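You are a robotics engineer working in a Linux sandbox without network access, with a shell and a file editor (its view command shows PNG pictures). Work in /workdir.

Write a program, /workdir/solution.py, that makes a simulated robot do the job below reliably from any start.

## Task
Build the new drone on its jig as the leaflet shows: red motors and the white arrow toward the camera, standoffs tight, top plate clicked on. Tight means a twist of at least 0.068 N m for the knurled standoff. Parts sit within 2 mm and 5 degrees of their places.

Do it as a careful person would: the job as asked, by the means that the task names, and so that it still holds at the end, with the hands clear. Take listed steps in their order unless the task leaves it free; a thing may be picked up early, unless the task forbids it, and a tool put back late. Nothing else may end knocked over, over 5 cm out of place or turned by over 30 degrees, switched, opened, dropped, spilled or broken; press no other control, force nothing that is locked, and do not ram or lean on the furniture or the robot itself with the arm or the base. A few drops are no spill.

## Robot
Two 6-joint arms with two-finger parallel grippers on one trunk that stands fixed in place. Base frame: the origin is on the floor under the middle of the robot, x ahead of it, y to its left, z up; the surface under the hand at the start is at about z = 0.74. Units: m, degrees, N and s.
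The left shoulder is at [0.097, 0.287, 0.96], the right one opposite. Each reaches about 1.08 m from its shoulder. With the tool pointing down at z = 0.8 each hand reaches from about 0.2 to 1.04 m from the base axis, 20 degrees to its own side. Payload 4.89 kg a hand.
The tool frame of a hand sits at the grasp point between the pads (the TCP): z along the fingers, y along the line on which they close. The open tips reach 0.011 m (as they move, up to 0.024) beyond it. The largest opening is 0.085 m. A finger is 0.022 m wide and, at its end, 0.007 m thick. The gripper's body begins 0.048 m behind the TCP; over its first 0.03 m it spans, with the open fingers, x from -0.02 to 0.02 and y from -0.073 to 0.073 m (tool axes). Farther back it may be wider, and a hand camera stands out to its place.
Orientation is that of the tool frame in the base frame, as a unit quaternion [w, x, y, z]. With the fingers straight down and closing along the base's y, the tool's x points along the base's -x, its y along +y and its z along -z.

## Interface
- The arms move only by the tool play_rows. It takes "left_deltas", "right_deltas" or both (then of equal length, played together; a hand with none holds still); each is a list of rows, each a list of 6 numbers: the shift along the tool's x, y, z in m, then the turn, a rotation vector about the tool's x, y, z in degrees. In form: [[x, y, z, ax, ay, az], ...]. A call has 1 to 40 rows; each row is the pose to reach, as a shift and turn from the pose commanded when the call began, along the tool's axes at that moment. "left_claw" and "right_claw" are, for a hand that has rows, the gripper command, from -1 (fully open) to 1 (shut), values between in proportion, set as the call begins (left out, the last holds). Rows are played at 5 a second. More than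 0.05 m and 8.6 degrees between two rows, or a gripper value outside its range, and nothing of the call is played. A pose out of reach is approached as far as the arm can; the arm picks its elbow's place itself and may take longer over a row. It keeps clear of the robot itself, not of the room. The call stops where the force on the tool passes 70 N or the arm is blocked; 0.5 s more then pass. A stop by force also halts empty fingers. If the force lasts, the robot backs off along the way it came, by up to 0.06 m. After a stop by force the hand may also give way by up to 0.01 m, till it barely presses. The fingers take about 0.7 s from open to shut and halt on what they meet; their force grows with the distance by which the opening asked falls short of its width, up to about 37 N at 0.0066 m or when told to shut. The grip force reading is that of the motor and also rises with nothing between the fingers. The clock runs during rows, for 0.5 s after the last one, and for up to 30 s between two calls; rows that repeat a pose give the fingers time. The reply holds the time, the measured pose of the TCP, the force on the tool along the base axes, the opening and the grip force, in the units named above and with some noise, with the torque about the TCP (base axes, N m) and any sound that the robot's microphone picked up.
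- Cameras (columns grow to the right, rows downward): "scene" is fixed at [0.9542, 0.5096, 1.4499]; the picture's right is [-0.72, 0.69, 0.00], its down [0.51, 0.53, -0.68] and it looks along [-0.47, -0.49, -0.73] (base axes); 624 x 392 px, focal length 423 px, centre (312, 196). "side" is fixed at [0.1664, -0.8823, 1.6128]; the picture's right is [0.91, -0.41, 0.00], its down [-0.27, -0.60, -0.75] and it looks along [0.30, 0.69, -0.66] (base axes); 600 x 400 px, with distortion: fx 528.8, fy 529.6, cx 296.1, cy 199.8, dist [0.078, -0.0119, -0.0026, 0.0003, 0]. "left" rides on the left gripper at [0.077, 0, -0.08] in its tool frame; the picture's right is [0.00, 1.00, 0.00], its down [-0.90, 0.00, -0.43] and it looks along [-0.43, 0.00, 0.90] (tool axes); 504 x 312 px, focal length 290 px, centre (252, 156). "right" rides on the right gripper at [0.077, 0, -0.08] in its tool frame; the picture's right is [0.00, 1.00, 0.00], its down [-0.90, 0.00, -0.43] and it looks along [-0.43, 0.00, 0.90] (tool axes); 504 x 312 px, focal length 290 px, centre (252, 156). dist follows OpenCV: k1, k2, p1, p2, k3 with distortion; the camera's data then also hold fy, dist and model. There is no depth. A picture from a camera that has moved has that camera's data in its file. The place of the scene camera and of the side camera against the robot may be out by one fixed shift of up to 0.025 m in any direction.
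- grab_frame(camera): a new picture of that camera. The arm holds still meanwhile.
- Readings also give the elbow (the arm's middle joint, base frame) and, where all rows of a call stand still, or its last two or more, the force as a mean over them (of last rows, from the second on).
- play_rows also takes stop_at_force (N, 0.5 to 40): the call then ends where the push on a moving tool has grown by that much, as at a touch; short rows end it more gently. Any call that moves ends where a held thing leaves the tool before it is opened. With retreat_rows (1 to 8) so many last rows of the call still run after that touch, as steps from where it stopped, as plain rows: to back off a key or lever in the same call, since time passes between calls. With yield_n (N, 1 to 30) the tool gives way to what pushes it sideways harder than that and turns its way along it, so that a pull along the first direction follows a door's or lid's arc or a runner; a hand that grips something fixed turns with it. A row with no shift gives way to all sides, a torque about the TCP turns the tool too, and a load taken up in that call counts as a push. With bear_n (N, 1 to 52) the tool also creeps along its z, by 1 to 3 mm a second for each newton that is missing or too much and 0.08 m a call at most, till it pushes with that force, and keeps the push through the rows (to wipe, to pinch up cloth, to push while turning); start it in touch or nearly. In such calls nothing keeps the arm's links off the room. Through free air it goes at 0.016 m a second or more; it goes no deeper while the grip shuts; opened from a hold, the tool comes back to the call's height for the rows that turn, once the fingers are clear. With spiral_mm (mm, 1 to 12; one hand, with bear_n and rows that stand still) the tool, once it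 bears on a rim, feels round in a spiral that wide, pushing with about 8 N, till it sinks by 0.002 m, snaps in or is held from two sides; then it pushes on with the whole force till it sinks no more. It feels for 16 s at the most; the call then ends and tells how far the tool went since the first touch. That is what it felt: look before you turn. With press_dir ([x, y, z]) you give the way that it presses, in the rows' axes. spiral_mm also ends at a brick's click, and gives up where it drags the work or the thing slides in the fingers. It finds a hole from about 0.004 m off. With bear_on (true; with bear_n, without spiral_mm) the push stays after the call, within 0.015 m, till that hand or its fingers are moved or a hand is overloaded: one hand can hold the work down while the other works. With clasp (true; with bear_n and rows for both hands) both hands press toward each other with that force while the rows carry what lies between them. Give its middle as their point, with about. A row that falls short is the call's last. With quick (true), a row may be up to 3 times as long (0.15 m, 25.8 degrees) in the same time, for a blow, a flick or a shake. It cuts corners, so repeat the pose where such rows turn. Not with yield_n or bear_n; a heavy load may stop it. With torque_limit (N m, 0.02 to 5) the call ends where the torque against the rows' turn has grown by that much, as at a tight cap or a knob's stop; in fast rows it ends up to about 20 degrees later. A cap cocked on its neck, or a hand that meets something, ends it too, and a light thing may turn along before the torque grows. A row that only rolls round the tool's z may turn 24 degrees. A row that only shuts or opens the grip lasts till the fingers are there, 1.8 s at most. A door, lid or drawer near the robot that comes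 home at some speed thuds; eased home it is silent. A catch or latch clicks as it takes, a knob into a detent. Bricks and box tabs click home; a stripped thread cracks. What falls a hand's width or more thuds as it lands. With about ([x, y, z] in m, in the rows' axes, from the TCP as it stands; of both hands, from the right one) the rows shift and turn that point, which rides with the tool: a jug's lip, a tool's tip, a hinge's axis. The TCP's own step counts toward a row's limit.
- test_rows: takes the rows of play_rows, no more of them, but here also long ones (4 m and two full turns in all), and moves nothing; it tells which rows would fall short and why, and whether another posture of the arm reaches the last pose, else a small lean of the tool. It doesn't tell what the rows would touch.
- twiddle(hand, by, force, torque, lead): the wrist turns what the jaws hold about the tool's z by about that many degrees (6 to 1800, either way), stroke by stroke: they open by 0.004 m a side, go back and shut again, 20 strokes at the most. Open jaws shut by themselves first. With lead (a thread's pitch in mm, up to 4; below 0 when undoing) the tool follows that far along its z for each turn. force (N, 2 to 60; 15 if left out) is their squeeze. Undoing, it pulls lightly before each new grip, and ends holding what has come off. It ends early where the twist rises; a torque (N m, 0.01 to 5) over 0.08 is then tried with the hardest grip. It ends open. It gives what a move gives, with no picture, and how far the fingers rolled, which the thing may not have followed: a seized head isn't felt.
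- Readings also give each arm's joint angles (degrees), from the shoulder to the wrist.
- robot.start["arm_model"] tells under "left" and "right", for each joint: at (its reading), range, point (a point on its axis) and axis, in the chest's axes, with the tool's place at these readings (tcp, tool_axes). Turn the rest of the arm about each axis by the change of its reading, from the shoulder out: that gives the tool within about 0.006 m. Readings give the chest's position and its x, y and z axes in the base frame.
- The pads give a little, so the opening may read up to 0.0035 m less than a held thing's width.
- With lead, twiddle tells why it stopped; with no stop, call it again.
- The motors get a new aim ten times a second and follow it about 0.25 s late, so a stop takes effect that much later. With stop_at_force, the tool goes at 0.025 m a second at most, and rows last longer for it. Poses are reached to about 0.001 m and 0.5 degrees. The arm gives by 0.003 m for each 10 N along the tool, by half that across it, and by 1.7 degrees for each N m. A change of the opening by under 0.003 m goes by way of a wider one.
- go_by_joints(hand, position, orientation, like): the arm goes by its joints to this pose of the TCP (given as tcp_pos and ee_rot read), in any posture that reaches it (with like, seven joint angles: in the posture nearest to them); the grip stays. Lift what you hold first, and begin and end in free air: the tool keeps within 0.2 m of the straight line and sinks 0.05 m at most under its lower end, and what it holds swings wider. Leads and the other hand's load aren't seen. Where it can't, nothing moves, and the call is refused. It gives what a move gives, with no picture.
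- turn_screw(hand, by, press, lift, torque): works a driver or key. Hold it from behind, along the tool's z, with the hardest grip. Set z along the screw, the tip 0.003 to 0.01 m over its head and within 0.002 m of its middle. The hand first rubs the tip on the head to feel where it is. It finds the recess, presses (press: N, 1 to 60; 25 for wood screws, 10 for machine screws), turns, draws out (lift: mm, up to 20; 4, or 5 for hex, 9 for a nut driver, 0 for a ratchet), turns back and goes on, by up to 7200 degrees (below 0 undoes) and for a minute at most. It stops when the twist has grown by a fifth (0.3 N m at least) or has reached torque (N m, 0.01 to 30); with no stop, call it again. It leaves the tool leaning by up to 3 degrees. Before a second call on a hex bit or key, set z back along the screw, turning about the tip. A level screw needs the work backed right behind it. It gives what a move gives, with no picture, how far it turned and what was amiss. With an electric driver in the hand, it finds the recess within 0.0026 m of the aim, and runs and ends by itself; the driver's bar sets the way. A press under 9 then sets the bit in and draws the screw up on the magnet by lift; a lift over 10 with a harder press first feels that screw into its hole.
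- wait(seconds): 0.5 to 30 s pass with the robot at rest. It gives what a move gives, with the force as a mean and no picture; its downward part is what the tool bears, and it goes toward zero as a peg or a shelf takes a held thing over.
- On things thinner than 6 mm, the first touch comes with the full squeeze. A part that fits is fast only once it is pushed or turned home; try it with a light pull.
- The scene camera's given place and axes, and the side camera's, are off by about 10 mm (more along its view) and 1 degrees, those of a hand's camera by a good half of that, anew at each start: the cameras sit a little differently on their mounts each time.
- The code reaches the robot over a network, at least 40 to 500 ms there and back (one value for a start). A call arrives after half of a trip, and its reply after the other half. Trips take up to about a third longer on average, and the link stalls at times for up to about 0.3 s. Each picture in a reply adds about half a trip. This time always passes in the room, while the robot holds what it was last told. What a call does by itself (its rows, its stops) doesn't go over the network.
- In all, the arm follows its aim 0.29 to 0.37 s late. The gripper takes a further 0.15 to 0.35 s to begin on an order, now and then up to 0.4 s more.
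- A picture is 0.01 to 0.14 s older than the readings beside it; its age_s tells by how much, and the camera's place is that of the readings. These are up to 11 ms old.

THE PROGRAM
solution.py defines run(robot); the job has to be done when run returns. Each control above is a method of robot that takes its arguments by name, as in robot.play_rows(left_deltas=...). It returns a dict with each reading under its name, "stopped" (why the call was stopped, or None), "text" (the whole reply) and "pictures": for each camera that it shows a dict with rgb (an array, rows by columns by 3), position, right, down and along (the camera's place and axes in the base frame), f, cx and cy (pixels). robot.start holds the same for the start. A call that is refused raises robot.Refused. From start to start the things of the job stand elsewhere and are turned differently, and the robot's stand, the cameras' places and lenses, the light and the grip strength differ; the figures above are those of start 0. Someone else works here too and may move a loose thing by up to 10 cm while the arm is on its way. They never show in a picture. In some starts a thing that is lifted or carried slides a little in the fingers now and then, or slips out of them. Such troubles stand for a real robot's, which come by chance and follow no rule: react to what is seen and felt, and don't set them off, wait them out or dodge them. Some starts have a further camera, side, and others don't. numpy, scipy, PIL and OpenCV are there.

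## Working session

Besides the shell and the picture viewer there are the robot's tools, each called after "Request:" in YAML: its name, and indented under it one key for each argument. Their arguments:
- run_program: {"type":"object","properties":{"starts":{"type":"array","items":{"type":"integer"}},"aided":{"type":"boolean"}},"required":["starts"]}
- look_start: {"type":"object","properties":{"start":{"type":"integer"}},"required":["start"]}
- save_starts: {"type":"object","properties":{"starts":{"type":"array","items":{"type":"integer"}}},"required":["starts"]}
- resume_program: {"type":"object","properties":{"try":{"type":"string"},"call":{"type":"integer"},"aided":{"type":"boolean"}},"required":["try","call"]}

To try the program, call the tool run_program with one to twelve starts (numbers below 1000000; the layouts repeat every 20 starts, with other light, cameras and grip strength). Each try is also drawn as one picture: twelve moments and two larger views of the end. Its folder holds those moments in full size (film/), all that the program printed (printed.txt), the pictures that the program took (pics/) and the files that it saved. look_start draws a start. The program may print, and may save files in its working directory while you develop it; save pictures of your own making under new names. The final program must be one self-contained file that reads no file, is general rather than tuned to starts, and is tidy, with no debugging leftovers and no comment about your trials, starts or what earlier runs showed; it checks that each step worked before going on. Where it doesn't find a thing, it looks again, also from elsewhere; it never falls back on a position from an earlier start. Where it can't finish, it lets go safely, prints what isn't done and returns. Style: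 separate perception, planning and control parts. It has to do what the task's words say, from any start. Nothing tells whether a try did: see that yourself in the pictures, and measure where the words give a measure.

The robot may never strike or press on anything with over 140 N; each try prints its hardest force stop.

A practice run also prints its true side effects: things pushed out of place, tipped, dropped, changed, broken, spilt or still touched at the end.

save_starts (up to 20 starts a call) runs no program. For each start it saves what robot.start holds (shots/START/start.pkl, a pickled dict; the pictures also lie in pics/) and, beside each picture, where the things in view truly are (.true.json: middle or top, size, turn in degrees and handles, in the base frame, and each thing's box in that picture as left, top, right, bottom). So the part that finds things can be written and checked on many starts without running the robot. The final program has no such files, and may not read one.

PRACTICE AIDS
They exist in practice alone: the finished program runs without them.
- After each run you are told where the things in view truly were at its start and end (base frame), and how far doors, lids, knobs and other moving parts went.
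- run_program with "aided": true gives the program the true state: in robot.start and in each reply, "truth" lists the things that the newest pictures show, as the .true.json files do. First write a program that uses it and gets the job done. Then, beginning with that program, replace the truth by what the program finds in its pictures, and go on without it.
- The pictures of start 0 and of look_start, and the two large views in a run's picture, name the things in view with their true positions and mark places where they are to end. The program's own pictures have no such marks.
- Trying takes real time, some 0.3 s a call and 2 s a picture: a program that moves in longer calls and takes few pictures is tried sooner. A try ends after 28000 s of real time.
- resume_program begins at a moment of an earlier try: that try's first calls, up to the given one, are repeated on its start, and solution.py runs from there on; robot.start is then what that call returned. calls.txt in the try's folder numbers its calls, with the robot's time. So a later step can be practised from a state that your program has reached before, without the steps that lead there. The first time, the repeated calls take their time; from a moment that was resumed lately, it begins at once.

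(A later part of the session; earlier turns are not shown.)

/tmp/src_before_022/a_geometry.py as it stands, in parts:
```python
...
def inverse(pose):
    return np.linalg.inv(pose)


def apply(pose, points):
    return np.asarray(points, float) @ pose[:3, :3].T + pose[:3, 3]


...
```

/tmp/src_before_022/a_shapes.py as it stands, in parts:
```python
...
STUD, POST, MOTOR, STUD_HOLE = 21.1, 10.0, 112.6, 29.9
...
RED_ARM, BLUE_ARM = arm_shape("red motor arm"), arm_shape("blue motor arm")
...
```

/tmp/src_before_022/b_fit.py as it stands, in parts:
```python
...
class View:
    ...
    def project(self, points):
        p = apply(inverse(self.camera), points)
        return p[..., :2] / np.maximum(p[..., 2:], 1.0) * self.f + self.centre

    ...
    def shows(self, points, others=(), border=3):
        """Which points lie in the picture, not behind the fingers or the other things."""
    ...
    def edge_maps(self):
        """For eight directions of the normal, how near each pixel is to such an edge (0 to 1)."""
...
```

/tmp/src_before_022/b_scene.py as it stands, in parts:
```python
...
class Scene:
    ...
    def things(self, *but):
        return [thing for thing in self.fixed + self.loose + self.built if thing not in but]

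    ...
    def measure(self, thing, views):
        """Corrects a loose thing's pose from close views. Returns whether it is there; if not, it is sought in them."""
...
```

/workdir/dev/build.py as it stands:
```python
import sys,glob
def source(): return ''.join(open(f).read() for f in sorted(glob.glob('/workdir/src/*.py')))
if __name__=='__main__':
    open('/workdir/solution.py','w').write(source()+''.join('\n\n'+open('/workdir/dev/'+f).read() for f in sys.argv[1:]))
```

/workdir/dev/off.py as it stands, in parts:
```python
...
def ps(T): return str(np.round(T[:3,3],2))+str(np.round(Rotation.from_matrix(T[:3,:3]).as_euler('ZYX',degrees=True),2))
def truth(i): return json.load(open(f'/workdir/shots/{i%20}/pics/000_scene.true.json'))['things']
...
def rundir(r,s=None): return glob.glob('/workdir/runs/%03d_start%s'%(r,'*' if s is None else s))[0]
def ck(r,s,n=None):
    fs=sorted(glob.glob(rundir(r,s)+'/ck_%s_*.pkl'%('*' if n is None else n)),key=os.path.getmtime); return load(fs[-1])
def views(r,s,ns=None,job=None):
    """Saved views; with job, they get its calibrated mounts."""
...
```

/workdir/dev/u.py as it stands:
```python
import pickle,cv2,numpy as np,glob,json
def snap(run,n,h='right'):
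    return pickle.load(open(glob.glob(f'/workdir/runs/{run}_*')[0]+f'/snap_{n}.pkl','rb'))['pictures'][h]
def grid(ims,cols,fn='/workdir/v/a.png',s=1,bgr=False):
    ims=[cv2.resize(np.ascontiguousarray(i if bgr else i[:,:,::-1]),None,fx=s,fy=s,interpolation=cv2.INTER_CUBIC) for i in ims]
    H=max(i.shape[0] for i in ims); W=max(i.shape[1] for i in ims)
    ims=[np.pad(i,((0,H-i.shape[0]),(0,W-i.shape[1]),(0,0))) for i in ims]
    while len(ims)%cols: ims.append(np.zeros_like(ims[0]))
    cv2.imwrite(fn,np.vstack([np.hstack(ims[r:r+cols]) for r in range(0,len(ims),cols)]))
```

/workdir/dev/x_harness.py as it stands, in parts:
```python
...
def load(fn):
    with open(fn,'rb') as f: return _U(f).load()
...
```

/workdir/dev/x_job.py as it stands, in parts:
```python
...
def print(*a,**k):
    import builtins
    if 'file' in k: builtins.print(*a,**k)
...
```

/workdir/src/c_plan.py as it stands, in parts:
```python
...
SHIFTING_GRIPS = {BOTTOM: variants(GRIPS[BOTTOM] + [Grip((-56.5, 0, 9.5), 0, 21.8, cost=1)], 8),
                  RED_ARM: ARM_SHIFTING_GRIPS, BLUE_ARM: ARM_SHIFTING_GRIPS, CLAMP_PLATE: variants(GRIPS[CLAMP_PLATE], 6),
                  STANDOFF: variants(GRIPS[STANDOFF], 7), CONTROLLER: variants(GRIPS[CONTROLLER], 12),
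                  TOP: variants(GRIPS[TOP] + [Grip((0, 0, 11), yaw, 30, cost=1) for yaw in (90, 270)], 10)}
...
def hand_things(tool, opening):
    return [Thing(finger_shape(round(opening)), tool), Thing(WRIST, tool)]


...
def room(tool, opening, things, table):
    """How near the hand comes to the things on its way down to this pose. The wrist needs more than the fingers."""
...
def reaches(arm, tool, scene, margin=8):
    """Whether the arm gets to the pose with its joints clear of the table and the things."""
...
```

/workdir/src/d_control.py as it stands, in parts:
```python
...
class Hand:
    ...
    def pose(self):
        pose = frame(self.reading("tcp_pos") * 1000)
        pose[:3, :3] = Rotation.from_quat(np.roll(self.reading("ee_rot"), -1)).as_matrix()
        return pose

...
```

```bash
cd /workdir/dev; sed -n '/^def find_holders/,$p' ../src/b_jig.py; cat > t25.py <<'EOF'
from off import *
job=ck(22,68,228); sc=job.scene; hands=list(job.hands.values())
t=[t for t in sc.loose if t.shape is BLUE_ARM][0]
V=views(22,68,range(229,236),job); print(sc.measure(t,V))
t=[t for t in sc.loose if t.shape is BLUE_ARM][0]; print(ps(inverse(sc.jig)@t.pose),apply(inverse(sc.jig)@t.pose,(MOTOR,0,0)))
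L=[o for o in sc.fixed if o.shape.name=='leaflet'][0]; P=apply(inverse(sc.jig)@L.pose,L.shape.skin); print(ps(inverse(sc.jig)@L.pose),P.min(0),P.max(0),[(b.half,b.z0,b.z1) for b in L.shape.blocks])
for g in SHIFTING_GRIPS[BLUE_ARM][:12]+SHIFTING_GRIPS[BLUE_ARM][13:60:2]:
    tool=t.pose@g.pose; f,w=hand_things(tool,g.openings[0])
    print(ps(tool)[-24:],'room %.0f'%room(tool,g.openings[0],sc.things(t),sc.table),[reaches(h.arm,tool,sc) for h in hands],end=' | ')
grid([v.rgb for v in V],2)
EOF
python3 t25.py | tr -s ' '
```

```text
def find_holders(jig, views):
    """Those of the jig's holders that the pictures show beside it."""
    return [Thing(shape, jig) for shape in HOLDERS if agreement(shape, jig, views)[0] > 0.2]


def find_slopes(views, table):
    """Leaflets and other tall printed things, as boards fitted to features seen in two pictures."""
    sift, matcher, points = cv2.SIFT_create(contrastThreshold=0.02), cv2.BFMatcher(), [np.zeros((0, 3))]
    features = [(view, *sift.detectAndCompute(cv2.cvtColor(view.rgb, cv2.COLOR_RGB2GRAY), None)) for view in views]
    for (one, keys_one, looks_one), (two, keys_two, looks_two) in itertools.combinations(features, 2):
        start, base = one.camera[:3, 3], (two.camera - one.camera)[:3, 3]
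        if min(len(keys_one), len(keys_two)) < 2 or not 50 < np.linalg.norm(base) < 280:
            continue
        pairs = [m for m, n in matcher.knnMatch(looks_one, looks_two, k=2) if m.distance < 0.75 * n.distance]
        a = unit(one.rays(np.reshape([keys_one[m.queryIdx].pt for m in pairs], (-1, 2))))
        b = unit(two.rays(np.reshape([keys_two[m.trainIdx].pt for m in pairs], (-1, 2))))
        normal = np.cross(a, b)
        depth = dot(np.cross(base, b), normal) / np.maximum(dot(normal, normal), 1e-9)
        sound = (np.abs(unit(normal) @ base) < 1.5) & (dot(normal, normal) > 0.02) & (depth > 100)
        points.append((start + a * depth[:, None])[sound])
    points = np.vstack(points)
    points = np.unique(points[(points[:, 2] > table + 45) & (points[:, 2] < table + 260)].round(), axis=0)
    boards, chance = [], np.random.default_rng(0)
    while len(points) >= 25:
        trios = points[chance.integers(len(points), size=(1500, 3))]
        normals = unit(np.cross(trios[:, 1] - trios[:, 0], trios[:, 2] - trios[:, 0]))
        near = np.abs(normals @ points.T - dot(normals, trios[:, 0])[:, None]) < 2
        near &= (np.abs(np.abs(normals[:, 2]) - 0.5) < 0.12)[:, None]
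        inside = near[near.sum(1).argmax()]
        if inside.sum() < 25:
            break
        boards.append(board_through(points[inside], table))
        points = points[boards[-1].distance(points) > 12]
    return boards


def board_through(points, table):
    """A leaning board that stands on the table and reaches well beyond the points on its face."""
    middle = points.mean(0)
    normal = np.linalg.svd(points - middle, full_matrices=False)[2][2]
    normal = normal * np.sign(normal[2])
    along = unit(np.cross(UP, normal))
    rise = np.cross(normal, along)
    pose = frame(middle - rise * (middle[2] - table) / rise[2])
    pose[:3, :3] = np.c_[along, rise, normal]
    low, high = np.percentile((points - middle) @ along, (1, 99))
    width = max(high - low + 120, 2 * LEAFLET_WIDTH - (high - low))
    return Thing(Shape("leaflet", [Block((low + high) / 2, 150, width, 300, -40, 0, edges="")], skin_spacing=25), pose)
False
[ 128.14 -218.71 0.46][24.19 0.06 -0.01] [ 230.84972939 -172.5759686 0.3404987 ]
[193.03 91.39 0. ][-88.78 0. 60.11] [ 187.91292564 -164.93828855 -19.93166505] [382.60820737 336.07805948 260.1028469 ] [(array([248.60696368, 150. ]), -40, 0)]
-155.81 -0.06 -179.99] room -31 [True, False] | -125.81 -0.06 179.97] room -28 [True, False] | 3][-95.81 -0.04 179.95] room -22 [True, False] | 3][-65.81 -0.01 179.94] room -28 [True, False] | 3][-35.81 0.03 179.94] room -28 [True, False] | 3][ -5.81 0.05 179.96] room -27 [True, False] | 3][ 24.19 0.06 179.99] room -29 [False, False] | 54.19 0.06 -179.97] room -31 [True, False] | 84.19 0.04 -179.95] room -27 [True, False] | 114.19 0.01 -179.94] room -28 [True, False] | 144.19 -0.03 -179.94] room -28 [True, False] | 174.19 -0.05 -179.96] room -25 [True, False] | -155.81 19.94 -179.99] room -17 [True, True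] | -155.82 -20.06 -179.99] room -40 [True, False] | -125.82 19.94 179.97] room -11 [True, False] | -125.8 -20.06 179.97] room -34 [True, False] | 9][-95.83 19.96 179.94] room -10 [True, False] | 8][-95.8 -20.04 179.94] room -27 [True, True] | 9][-65.84 19.99 179.93] room -15 [True, False] | 9][-65.79 -20.01 179.93] room -28 [True, True] | 9][-35.84 20.03 179.94] room -27 [True, False] | 9][-35.79 -19.97 179.94] room -26 [True, False] | 8][ -5.83 20.05 179.96] room -39 [True, False] | ][ -5.8 -19.95 179.96] room -25 [True, True] | 8][ 24.18 20.06 179.99] room -40 [False, False] | ][ 24.19 -19.94 179.99] room -24 [True, True] | 54.2 20.06 -179.97] room -32 [True, False] | 54.18 -19.94 -179.97] room -26 [True, False] | 84.2 20.04 -179.94] room -29 [True, True] | 84.17 -19.96 -179.94] room -10 [True, False] | 114.21 20.01 -179.93] room -28 [True, True] | 114.16 -19.99 -179.93] room -15 [True, False] | 144.21 19.97 -179.94] room -26 [True, True] | 144.16 -20.03 -179.94] room -27 [True, False] | 174.2 19.95 -179.96] room -20 [True, True] | 174.17 -20.05 -179.96] room -39 [True, False] | 
```

View /workdir/v/a.png

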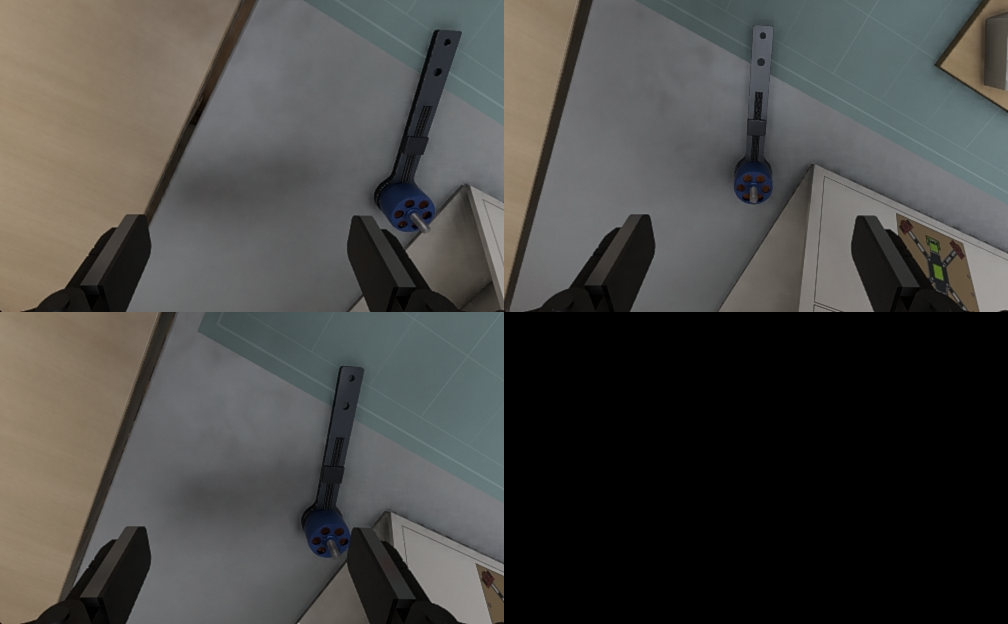

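```bash
cd /workdir/dev; cat > t30.py <<'EOF'
from off import *
print([t for i in range(20) for t in truth(i) if 'leaflet' in t['name']][:1])
for s in range(60,72):
    if s==62: continue
    f=sorted(glob.glob(rundir(22,s)+'/ck_*.pkl'),key=lambda f:int(f.split('_')[-2]))[0]; job=load(f); n=int(f.split('_')[-2]); V=views(22,s,range(n),job)
    for L in [o for o in job.scene.fixed if o.shape.name=='leaflet']:
        b=L.shape.blocks[0]; c=b.pose[0,3]; T=[t for t in truth(s) if t['name']=='drone leaflet']
        xs=np.arange(c-b.half[0]-10,c+b.half[0]+10,1.0); ys=np.arange(15,200,4.)
        P=apply(L.pose,np.stack(np.meshgrid(xs,ys,[0.],indexing='ij'),-1)[:,:,0]); tot=np.zeros(len(xs)); cnt=np.zeros(len(xs))
        for v in V:
            ok=v.shows(P.reshape(-1,3)).reshape(P.shape[:2]); px=v.project(P); al=v.project(P+L.pose[:3,1])-px
            sec=np.round(np.arctan2(-al[...,0],al[...,1])*8/np.pi).astype(int)%8; col,row=np.moveaxis(np.round(np.where(ok[...,None],px,0)).astype(int),-1,0)
            tot+=(v.edge_maps[sec,row,col]*ok).sum(1)/255; cnt+=ok.sum(1)
        sc=tot/(cnt+20); pk=[(int(xs[i]-c),round(float(sc[i]),2),int(cnt[i])) for i in range(1,len(xs)-1) if sc[i]>=sc[i-1] and sc[i]>sc[i+1] and sc[i]>0.3 and abs(xs[i]-c)>150]
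        print(s,'half %.0f'%b.half[0],'true',[np.round(apply(inverse(L.pose),np.array(t['centre'])*1000)-(c,0,0)) for t in T],pk,int(cnt[0]),int(cnt[-1]))
EOF
python3 t30.py | cut -c1-330
```

```text
[{'name': 'drone leaflet', 'centre': [0.855, -0.082, 0.873], 'size': [0.42, 0.193, 0.265], 'yaw': -84.0, 'tilt': 0, 'foot_top_z': [0.74, 1.005], 'box': [11, 177, 266, 392]}]
60 half 246 true [] [(-215, 0.82, 135), (-206, 0.84, 153), (196, 0.89, 252), (204, 0.86, 246)] 105 182
61 half 243 true [array([  2., 166., -19.])] [(-208, 0.88, 189), (-199, 0.8, 200), (201, 0.82, 132), (210, 0.84, 132)] 209 108
63 half 246 true [array([ 10., 165., -19.])] [(-199, 0.88, 238), (-190, 0.88, 266), (212, 0.77, 114), (220, 0.76, 112)] 245 75
64 half 245 true [] [(-187, 0.86, 215), (-178, 0.87, 211), (158, 0.56, 217), (224, 0.84, 139), (233, 0.82, 140)] 159 142
65 half 271 true [] [(-199, 0.87, 186), (-190, 0.86, 180), (211, 0.76, 110), (220, 0.83, 115)] 231 116
66 half 251 true [] [(-195, 0.88, 185), (-186, 0.85, 180), (215, 0.83, 138), (224, 0.84, 141)] 194 149
67 half 246 true [] [(-226, 0.86, 171), (-217, 0.8, 177), (184, 0.83, 161), (193, 0.85, 153)] 178 64
68 half 249 true [] [(-199, 0.87, 197), (-190, 0.85, 201), (212, 0.83, 167), (220, 0.84, 161)] 114 150
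69 half 252 true [] [(-198, 0.87, 170), (-189, 0.73, 170), (212, 0.83, 142), (221, 0.84, 147)] 208 138
70 half 246 true [] [(-199, 0.86, 181), (-190, 0.85, 180), (211, 0.85, 158), (220, 0.85, 163)] 182 159
71 half 243 true [] [(-190, 0.87, 218), (-181, 0.87, 216), (154, 0.57, 179), (220, 0.81, 115), (229, 0.82, 115)] 195 125
```

```bash
cd /workdir; wc -l src/*; cat src/a_geometry.py src/a_shapes.py
```

```text
  281 src/a_geometry.py
   93 src/a_shapes.py
  154 src/b_fit.py
  172 src/b_jig.py
  143 src/b_parts.py
  100 src/b_scene.py
   76 src/c_kin.py
  242 src/c_plan.py
  144 src/d_control.py
  329 src/e_job.py
 1734 total
"""Builds the drone on its jig, in the order that the leaflet shows.

The file has five parts: geometry and the shapes of the things, perception, planning,
control, and the job itself. Lengths are in millimetres and angles in degrees throughout;
only the Hand class and the pictures convert from and to the robot's metres.
"""
import collections
import copy
import functools
import itertools

import cv2
import numpy as np
from scipy.spatial.transform import Rotation

# ======================================================================================
# Geometry
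# ======================================================================================
UP = np.array([0.0, 0.0, 1.0])


def unit(v):
    return v / np.maximum(np.linalg.norm(v, axis=-1, keepdims=True), 1e-9)


def dot(a, b):
    return (a * b).sum(-1)


def wrap(angle):
    return (angle + 180.0) % 360.0 - 180.0


def frame(place=(0, 0, 0), yaw=0.0, pitch=0.0, roll=0.0):
    pose = np.eye(4)
    pose[:3, :3] = Rotation.from_euler("ZYX", [yaw, pitch, roll], degrees=True).as_matrix()
    pose[:3, 3] = place
    return pose


def screw(shift, turn):
    """The pose with this shift and this rotation vector."""
    pose = frame(shift)
    pose[:3, :3] = Rotation.from_rotvec(turn, degrees=True).as_matrix()
    return pose


def inverse(pose):
    return np.linalg.inv(pose)


def apply(pose, points):
    return np.asarray(points, float) @ pose[:3, :3].T + pose[:3, 3]


def shifted(pose, shift):
    return frame(shift) @ pose


def raised(pose, height):
    return shifted(pose, UP * height)


def turn_of(pose):
    return Rotation.from_matrix(pose[:3, :3]).as_rotvec(degrees=True)


def yaw_of(pose):
    return np.degrees(np.arctan2(pose[1, 0], pose[0, 0]))


def tilt_of(pose):
    return np.degrees(np.arccos(np.clip(pose[2, 2], -1, 1)))


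def level(pose, z=None):
    return frame((*pose[:2, 3], pose[2, 3] if z is None else z), yaw_of(pose))


def gap(a, b):
    """Distance and angle between two poses."""
    step = inverse(a) @ b
    return np.linalg.norm(step[:3, 3]), np.linalg.norm(turn_of(step))


def turned_about(pose, point, turn):
    """The pose turned by a rotation vector (base axes) about a point."""
    return frame(point) @ screw((0, 0, 0), turn) @ frame(-np.asarray(point, float)) @ pose


class Block:
    """An upright prism with rounded corners, of which all shapes are made.

    edges names the edges that pictures show well: t the top rim, b the bottom rim, v the
    upright ones, c creases too (not only outlines). tone is the colour of its top.
    """

    def __init__(self, x, y, length, width, z0, z1, r=0.0, yaw=0.0, bevel=0.0, edges="tbv", tone=None):
        self.pose = frame((x, y, 0), yaw)
        self.half = np.array([length, width]) / 2
        self.z0, self.z1, self.r, self.bevel, self.edges, self.tone = z0, z1, r, bevel, edges, tone

    def local(self, points):
        return (points - self.pose[:3, 3]) @ self.pose[:3, :3]

    def flat_distance(self, xy):
        q = np.abs(xy) - (self.half - self.r)
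        return np.linalg.norm(np.maximum(q, 0), axis=-1) + np.minimum(q.max(-1), 0) - self.r

    def distance(self, points):
        p = self.local(points)
        flat = self.flat_distance(p[..., :2])
        high = np.maximum(self.z0 - p[..., 2], p[..., 2] - self.z1)
        return np.hypot(np.maximum(flat, 0), np.maximum(high, 0)) + np.minimum(np.maximum(flat, high), 0)

    def hides(self, points, eye, margin):
        """Which of the lines from the points to the eye pass within the margin of the block."""
        p, ray = self.local(points), self.local(eye) - self.local(points)
        ray = np.where(np.abs(ray) < 1e-6, 1e-6, ray)
        a = (np.r_[-self.half, self.z0] - margin - p) / ray
        b = (np.r_[self.half, self.z1] + margin - p) / ray
        enter, leave = np.maximum(np.minimum(a, b).max(1), 0), np.minimum(np.maximum(a, b).min(1), 1)
        hit = enter < leave
        if self.r > 0 and hit.any():
            along = enter[hit, None] + (leave - enter)[hit, None] * np.linspace(0, 1, 7)
            passing = p[hit, None, :2] + along[..., None] * ray[hit, None, :2]
            hit[hit] = self.flat_distance(passing).min(1) < margin
        return hit

    def outline(self, spacing):
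        """Points on the outline at z = 0 and its outward normals there."""
        points, normals = [], []
        core = self.half - self.r
        for side in range(4):
            out = np.array([np.cos(side * np.pi / 2), np.sin(side * np.pi / 2), 0])
            along = np.cross(UP, out)
            depth, reach = core[side % 2], core[1 - side % 2]
            for share in spread(2 * reach, spacing):
                points.append(out * (depth + self.r) + along * reach * (2 * share - 1))
                normals.append(out)
            for share in spread(self.r * np.pi / 2, min(spacing, self.r) if self.r > 0.9 else spacing):
                normals.append(out * np.cos(share * np.pi / 2) + along * np.sin(share * np.pi / 2))
                points.append(out * depth + along * reach + normals[-1] * self.r)
        return apply(self.pose, points), np.array(normals) @ self.pose[:3, :3].T

    def skin(self, spacing):
        """Points all over the surface."""
        xs, ys, zs = (np.linspace(low, high, int((high - low) / spacing) + 2)
                      for low, high in zip([*-self.half, self.z0], [*self.half, self.z1]))
        grid = np.array(list(itertools.product(xs, ys)))
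        core = np.clip(grid, self.r - self.half, self.half - self.r)
        rim = (self.flat_distance(grid) > -1e-6)[:, None]
        grid = np.where(rim & (self.r > 0), core + unit(grid - core) * self.r, grid)
        layers = [np.c_[layer, np.full(len(layer), z)] for z in zs for layer in [grid if z in (zs[0], zs[-1]) else grid[rim[:, 0]]]]
        return apply(self.pose, np.vstack(layers))

    def edge_samples(self, spacing):
        """Rows of: core point, the two faces' normals, radius, crease flag, way to the twin rim."""
        points, normals = self.outline(spacing)
        crease, thick = "c" in self.edges, self.z1 - self.z0
        rows = []
        for p, n in zip(points, normals):
            if "t" in self.edges:
                rows.append([*(p - n * self.bevel + UP * (self.z1 - self.bevel)), *UP, *n, self.bevel, crease, -thick])
            if "b" in self.edges:
                rows.append([*(p + UP * self.z0), *-UP, *n, 0, False, thick])
        if "v" in self.edges:
            for (sx, sy), share in itertools.product(CORNERS, spread(thick - self.bevel, spacing)):
                core = apply(self.pose, [*((self.half - self.r) * (sx, sy)), self.z0 + share * (thick - self.bevel)])
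                rows.append([*core, *self.pose[:3, 0] * sx, *self.pose[:3, 1] * sy, self.r, crease and self.r < 1, 0])
        return np.array(rows, float).reshape(-1, 12)


CORNERS = [(1, 1), (-1, 1), (-1, -1), (1, -1)]


def spread(length, spacing):
    count = int(round(length / spacing + 0.013))
    return (np.arange(count) + 0.5) / max(count, 1)


def disc(x, y, diameter, z0, z1, **looks):
    return Block(x, y, diameter, diameter, z0, z1, r=diameter / 2, **looks)


def ring(x, y, diameter, z):
    """A round hole or mark in a level face."""
    angles = np.linspace(0, 2 * np.pi, int(np.clip(diameter * 3.3, 10, 20)), endpoint=False)
    out = np.c_[np.cos(angles), np.sin(angles), 0 * angles]
    return mark_rows(np.array([x, y, z]) + out * diameter / 2, out)


def painted(corners, z, spacing=1.0):
    """A polygon drawn on a level face."""
    corners = np.c_[corners, np.full(len(corners), z)]
    points, normals = [], []
    for a, b in zip(corners, np.roll(corners, -1, 0)):
        for share in spread(np.linalg.norm(b - a), spacing):
            points.append(a + (b - a) * share)
            normals.append(unit(np.cross(b - a, UP)))
    return mark_rows(np.array(points), np.array(normals))


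def mark_rows(points, normals):
    return np.array([[*p, *UP, *n, 0, 2, 0] for p, n in zip(points, normals)], float)


class Shape:
    """A rigid thing: blocks, and the holes and marks on them."""

    def __init__(self, name, blocks, marks=(), spacing=1.5, skin_spacing=4):
        self.name, self.blocks = name, blocks
        rows, owners = [], []
        for number, block in enumerate(blocks):
            own = block.edge_samples(spacing)
            on_edge = own[:, :3] + unit(own[:, 3:6] + own[:, 6:9]) * own[:, 9:10] + own[:, 6:9] * 0.7
            for other in blocks:
                if other is not block and len(own):
                    keep = other.distance(on_edge + own[:, 3:6] * -0.2) > 0.1
                    own, on_edge = own[keep], on_edge[keep]
            rows.append(own)
            owners += [number] * len(own)
        for number, mark in enumerate(marks):
            rows.append(mark)
            owners += [len(blocks) + number] * len(mark)
        self.rows, self.owner = np.vstack(rows), np.array(owners)
        self.skin = np.vstack([block.skin(skin_spacing) for block in blocks])
        low, high = self.skin.min(0), self.skin.max(0)
        self.middle, self.radius = (low + high) / 2, np.linalg.norm(high - low) / 2
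        self.bounds = Block(*self.middle[:2], *(high - low)[:2] + 1, low[2], high[2])

    def distance(self, points):
        return np.min([block.distance(points) for block in self.blocks], axis=0)

    def hides(self, points, eye, margin):
        hidden = self.bounds.hides(points, eye, margin)
        if hidden.any():
            hidden[hidden] = np.any([block.hides(points[hidden], eye, margin) for block in self.blocks], axis=0)
        return hidden

    def hides_own(self, points, owners, eye):
        hidden = np.zeros(len(points), bool)
        for number, block in enumerate(self.blocks):
            hidden |= block.hides(points, eye, -0.05) & (owners != number)
        return hidden

    def edges_from(self, eye):
        """All edge samples as seen from an eye: points, tangents, outward normals, shown or not."""
        core, face_a, face_b, radius, kind = (self.rows[:, s] for s in (np.s_[:3], np.s_[3:6], np.s_[6:9], np.s_[9:10], 10))
        points = core
        for _ in range(2):
            sight = unit(eye - points)
            a, b = dot(face_a, sight), dot(face_b, sight)
            outline = (a > 0) != (b > 0)
            out = unit(np.where(outline[:, None], face_a * np.abs(b)[:, None] + face_b * np.abs(a)[:, None], face_a + face_b))
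            points = core + out * radius
        shown = np.where(kind == 2, a > 0.3, outline | ((kind == 1) & (a > 0) & (b > 0)))
        out = np.where((outline & (kind != 2))[:, None], out, face_b)
        return points, np.cross(face_a, face_b), out, shown


class Thing:
    """A shape at a pose in the base frame. trouble counts, for each grip, how often it failed on this thing."""

    def __init__(self, shape, pose):
        self.shape, self.pose = shape, pose
        self.trouble = collections.Counter()

    @property
    def middle(self):
        return apply(self.pose, self.shape.middle)

    def distance(self, points):
        return self.shape.distance(apply(inverse(self.pose), points))


def support_height(point, things, table):
    """The height of the level surface under a point."""
    tops = [thing.pose[2, 3] + block.z1 for thing in things for block in thing.shape.blocks
            if block.flat_distance(block.local(apply(inverse(thing.pose), point))[:2]) < 0]
    return max(tops, default=table)


# ======================================================================================
# Shapes. A part's z = 0 is its underside. The jig's x points from the camera to the tail.
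# ======================================================================================
TABLE, LEAFLET_WIDTH = 740.0, 420.0
STUD, POST, MOTOR, STUD_HOLE = 21.1, 10.0, 112.6, 29.9
BOARD_TOP, SEAT, PLATE, BAR, CLAMP = 7.9, 23.4, 2.6, 4.4, 2.6


def jig_shape():
    blocks = [Block(0, 0, 207.3, 207.3, 0.2, BOARD_TOP, edges="tbvc"),
              Block(0, 0, 31.4, 31.4, BOARD_TOP, SEAT, edges="tbvc")]
    wall = dict(r=0.5, bevel=2.7, edges="t")
    for end, width in ((-1, 39.7), (1, 48.8)):
        blocks += [Block(end * 67.4, 0, 22.2, width, BOARD_TOP, SEAT, edges="tbvc"),
                   Block(end * 76.2, 0, 4.6, width, SEAT, 30.3, **wall)]
        blocks += [Block(end * 68.6, side * (width - 4.6) / 2, 19.8, 4.6, SEAT, 30.3, **wall) for side in (-1, 1)]
    for yaw in (45, 135, -135, -45):
        turn = frame(yaw=yaw)
        blocks.append(Block(*apply(turn, (110.1, 0, 0))[:2], 19.6, 41.3, BOARD_TOP, SEAT + PLATE, yaw=yaw, edges="tbvc"))
        blocks += [Block(*apply(turn, (111.8, side * 18.3, 0))[:2], 13.8, 4.6, SEAT + PLATE, 31.7, yaw=yaw, **wall) for side in (-1, 1)]
    return Shape("jig", blocks, [ring(sx * 20, sy * 96, 6.8, 8.1) for sx, sy in CORNERS], spacing=3)


def bottom_shape():
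    blocks = [Block(0, 0, 56.2, 56.2, 0, PLATE, r=4.5), Block(-36.2, 0, 72.4, 26.2, 0, PLATE, r=2.5),
              Block(36.2, 0, 72.4, 36.2, 0, PLATE, r=2.5), Block(-56.5, 0, 17.2, 21.4, PLATE, 24.2, r=1.4, bevel=1.4),
              Block(58.2, 0.6, 8.2, 15.2, PLATE, 18, r=1.5), Block(-69, 0, 8, 13, 7, 20, edges="")]
    blocks += [disc(sx * STUD, sy * STUD, 3.9, PLATE, 17.6, bevel=0.8, edges="tv") for sx, sy in CORNERS]
    blocks += [disc(sx * POST, sy * POST, 2.7, PLATE, 5.5, edges="") for sx, sy in CORNERS]
    return Shape("bottom plate", blocks)


def arm_shape(name):
    blocks = [Block(60.5, 0, 104.4, 13, 0, BAR, r=1.8), disc(MOTOR, 0, 28.7, 0, BAR),
              disc(MOTOR, 0, 27.6, BAR, 25, bevel=2.4, edges="tv"), disc(MOTOR, 0, 4.9, 25, 38.9, bevel=0.5, edges="tv"),
              Block(74.3, 0, 11.2, 13, BAR, 6.3, edges="t")]
    return Shape(name, blocks, [ring(13.9, 0, 3.0, BAR), ring(STUD_HOLE, 0, 4.6, BAR)])


def clamp_shape():
    blocks = [Block(0, 0, 56, 56, 0, CLAMP, r=4.3, edges="tc")]
    blocks += [disc(sx * POST, sy * POST, 5.3, CLAMP, 4.9) for sx, sy in CORNERS]
    blocks += [disc(sx * POST, sy * POST, 3.0, 4.9, 14.8, bevel=0.6, edges="tv") for sx, sy in CORNERS]
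    return Shape("clamp plate", blocks, [ring(sx * STUD, sy * STUD, 4.85, CLAMP) for sx, sy in CORNERS])


def controller_shape():
    blocks = [Block(0, 0, 27.7, 27.7, 9.4, 10.9, r=2.1, edges="tc"), Block(0, 0, 27.7, 27.7, 0, 1.6, r=2.1, edges="b"),
              Block(0, 0, 26, 26, 1.6, 9.4, edges="")]
    arrow = [(-12.2, 0), (-1.7, -7.4), (-1.7, -2.65), (10.3, -2.65), (10.3, 2.65), (-1.7, 2.65), (-1.7, 7.4)]
    return Shape("flight controller", blocks, [painted(arrow, 10.9)] + [ring(sx * POST, sy * POST, 3.8, 10.9) for sx, sy in CORNERS])


def top_shape():
    blocks = [Block(0, 0, 55.8, 55.8, 7.2, 9, r=5.2), Block(0, 0, 86, 29.9, 7.2, 9, r=3.5),
              Block(0, 0, 28.8, 23.2, 9, 23, r=1.4, bevel=1.4)]
    blocks += [disc(sx * STUD, sy * STUD, 14, 0.4, 7.2, edges="bv") for sx, sy in CORNERS]
    return Shape("top plate", blocks)


def tip_reach(width):
    """How far the finger tips reach beyond the TCP at this opening."""
    return np.sqrt(57.5 ** 2 - (width / 2 - 5.7) ** 2) - 33


@functools.cache
def finger_shape(width):
    tip, blocks = tip_reach(width), []
    for side in (-1, 1):
        blocks += [Block(0, side * (width / 2 + 3.75), 22, 7.5, tip - 38, tip, edges=""),
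                   Block(0, side * (width / 2 + 10), 17, 7, tip - 38, tip - 5, edges=""),
                   Block(0, side * (width / 2 + 14), 39, 34, tip - 60, tip - 37, edges="")]
    return Shape("fingers", blocks)


NOMINAL_MOUNT = frame((77, 0, -80), pitch=-25.5) @ frame(yaw=90)
JIG, BOTTOM, CLAMP_PLATE, CONTROLLER, TOP = jig_shape(), bottom_shape(), clamp_shape(), controller_shape(), top_shape()
RED_ARM, BLUE_ARM = arm_shape("red motor arm"), arm_shape("blue motor arm")
STANDOFF = Shape("standoff", [disc(0, 0, 9.8, 0, 23.6, bevel=1.4)], spacing=1.0)
CAMERA_BOX = Shape("camera box", [Block(0, 0, 47.6, 47.6, 0, 20, edges="tbvc")], spacing=3)

# The holders that belong to the jig, in its frame.
HOLDERS = [Shape("rack", [Block(-175, 60, 27.5, 143.5, 0, 5.7, edges="tbvc")]
                 + [disc(-175, y, 3.5, 5.7, 14, edges="tv") for y in (6, 42, 78, 114)], spacing=3),
           Shape("stand", [Block(-110, 245, 123.8, 47.6, 0, 3, edges="tbvc")]
                 + [Block(x, 245, 11.6, 47.6, 3, 11.8, edges="tvc") for x in (-160, -60)], spacing=3),
           Shape("block", [Block(-160, -245, 31.4, 31.4, 0, 11.8, edges="tbvc")], spacing=3)]

# The gripper's body with its camera, and the wrist, in the tool's frame.
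WRIST = Shape("wrist", [Block(0, 0, 40, 146, -78, -48, edges=""), disc(0, 0, 90, -200, -78, edges=""), disc(0, 0, 124, -330, -200, edges=""),
                        Block(-30, 0, 64, 60, -150, -58, edges=""), Block(69, 0, 74, 66, -115, -62, edges="")], skin_spacing=14)
```

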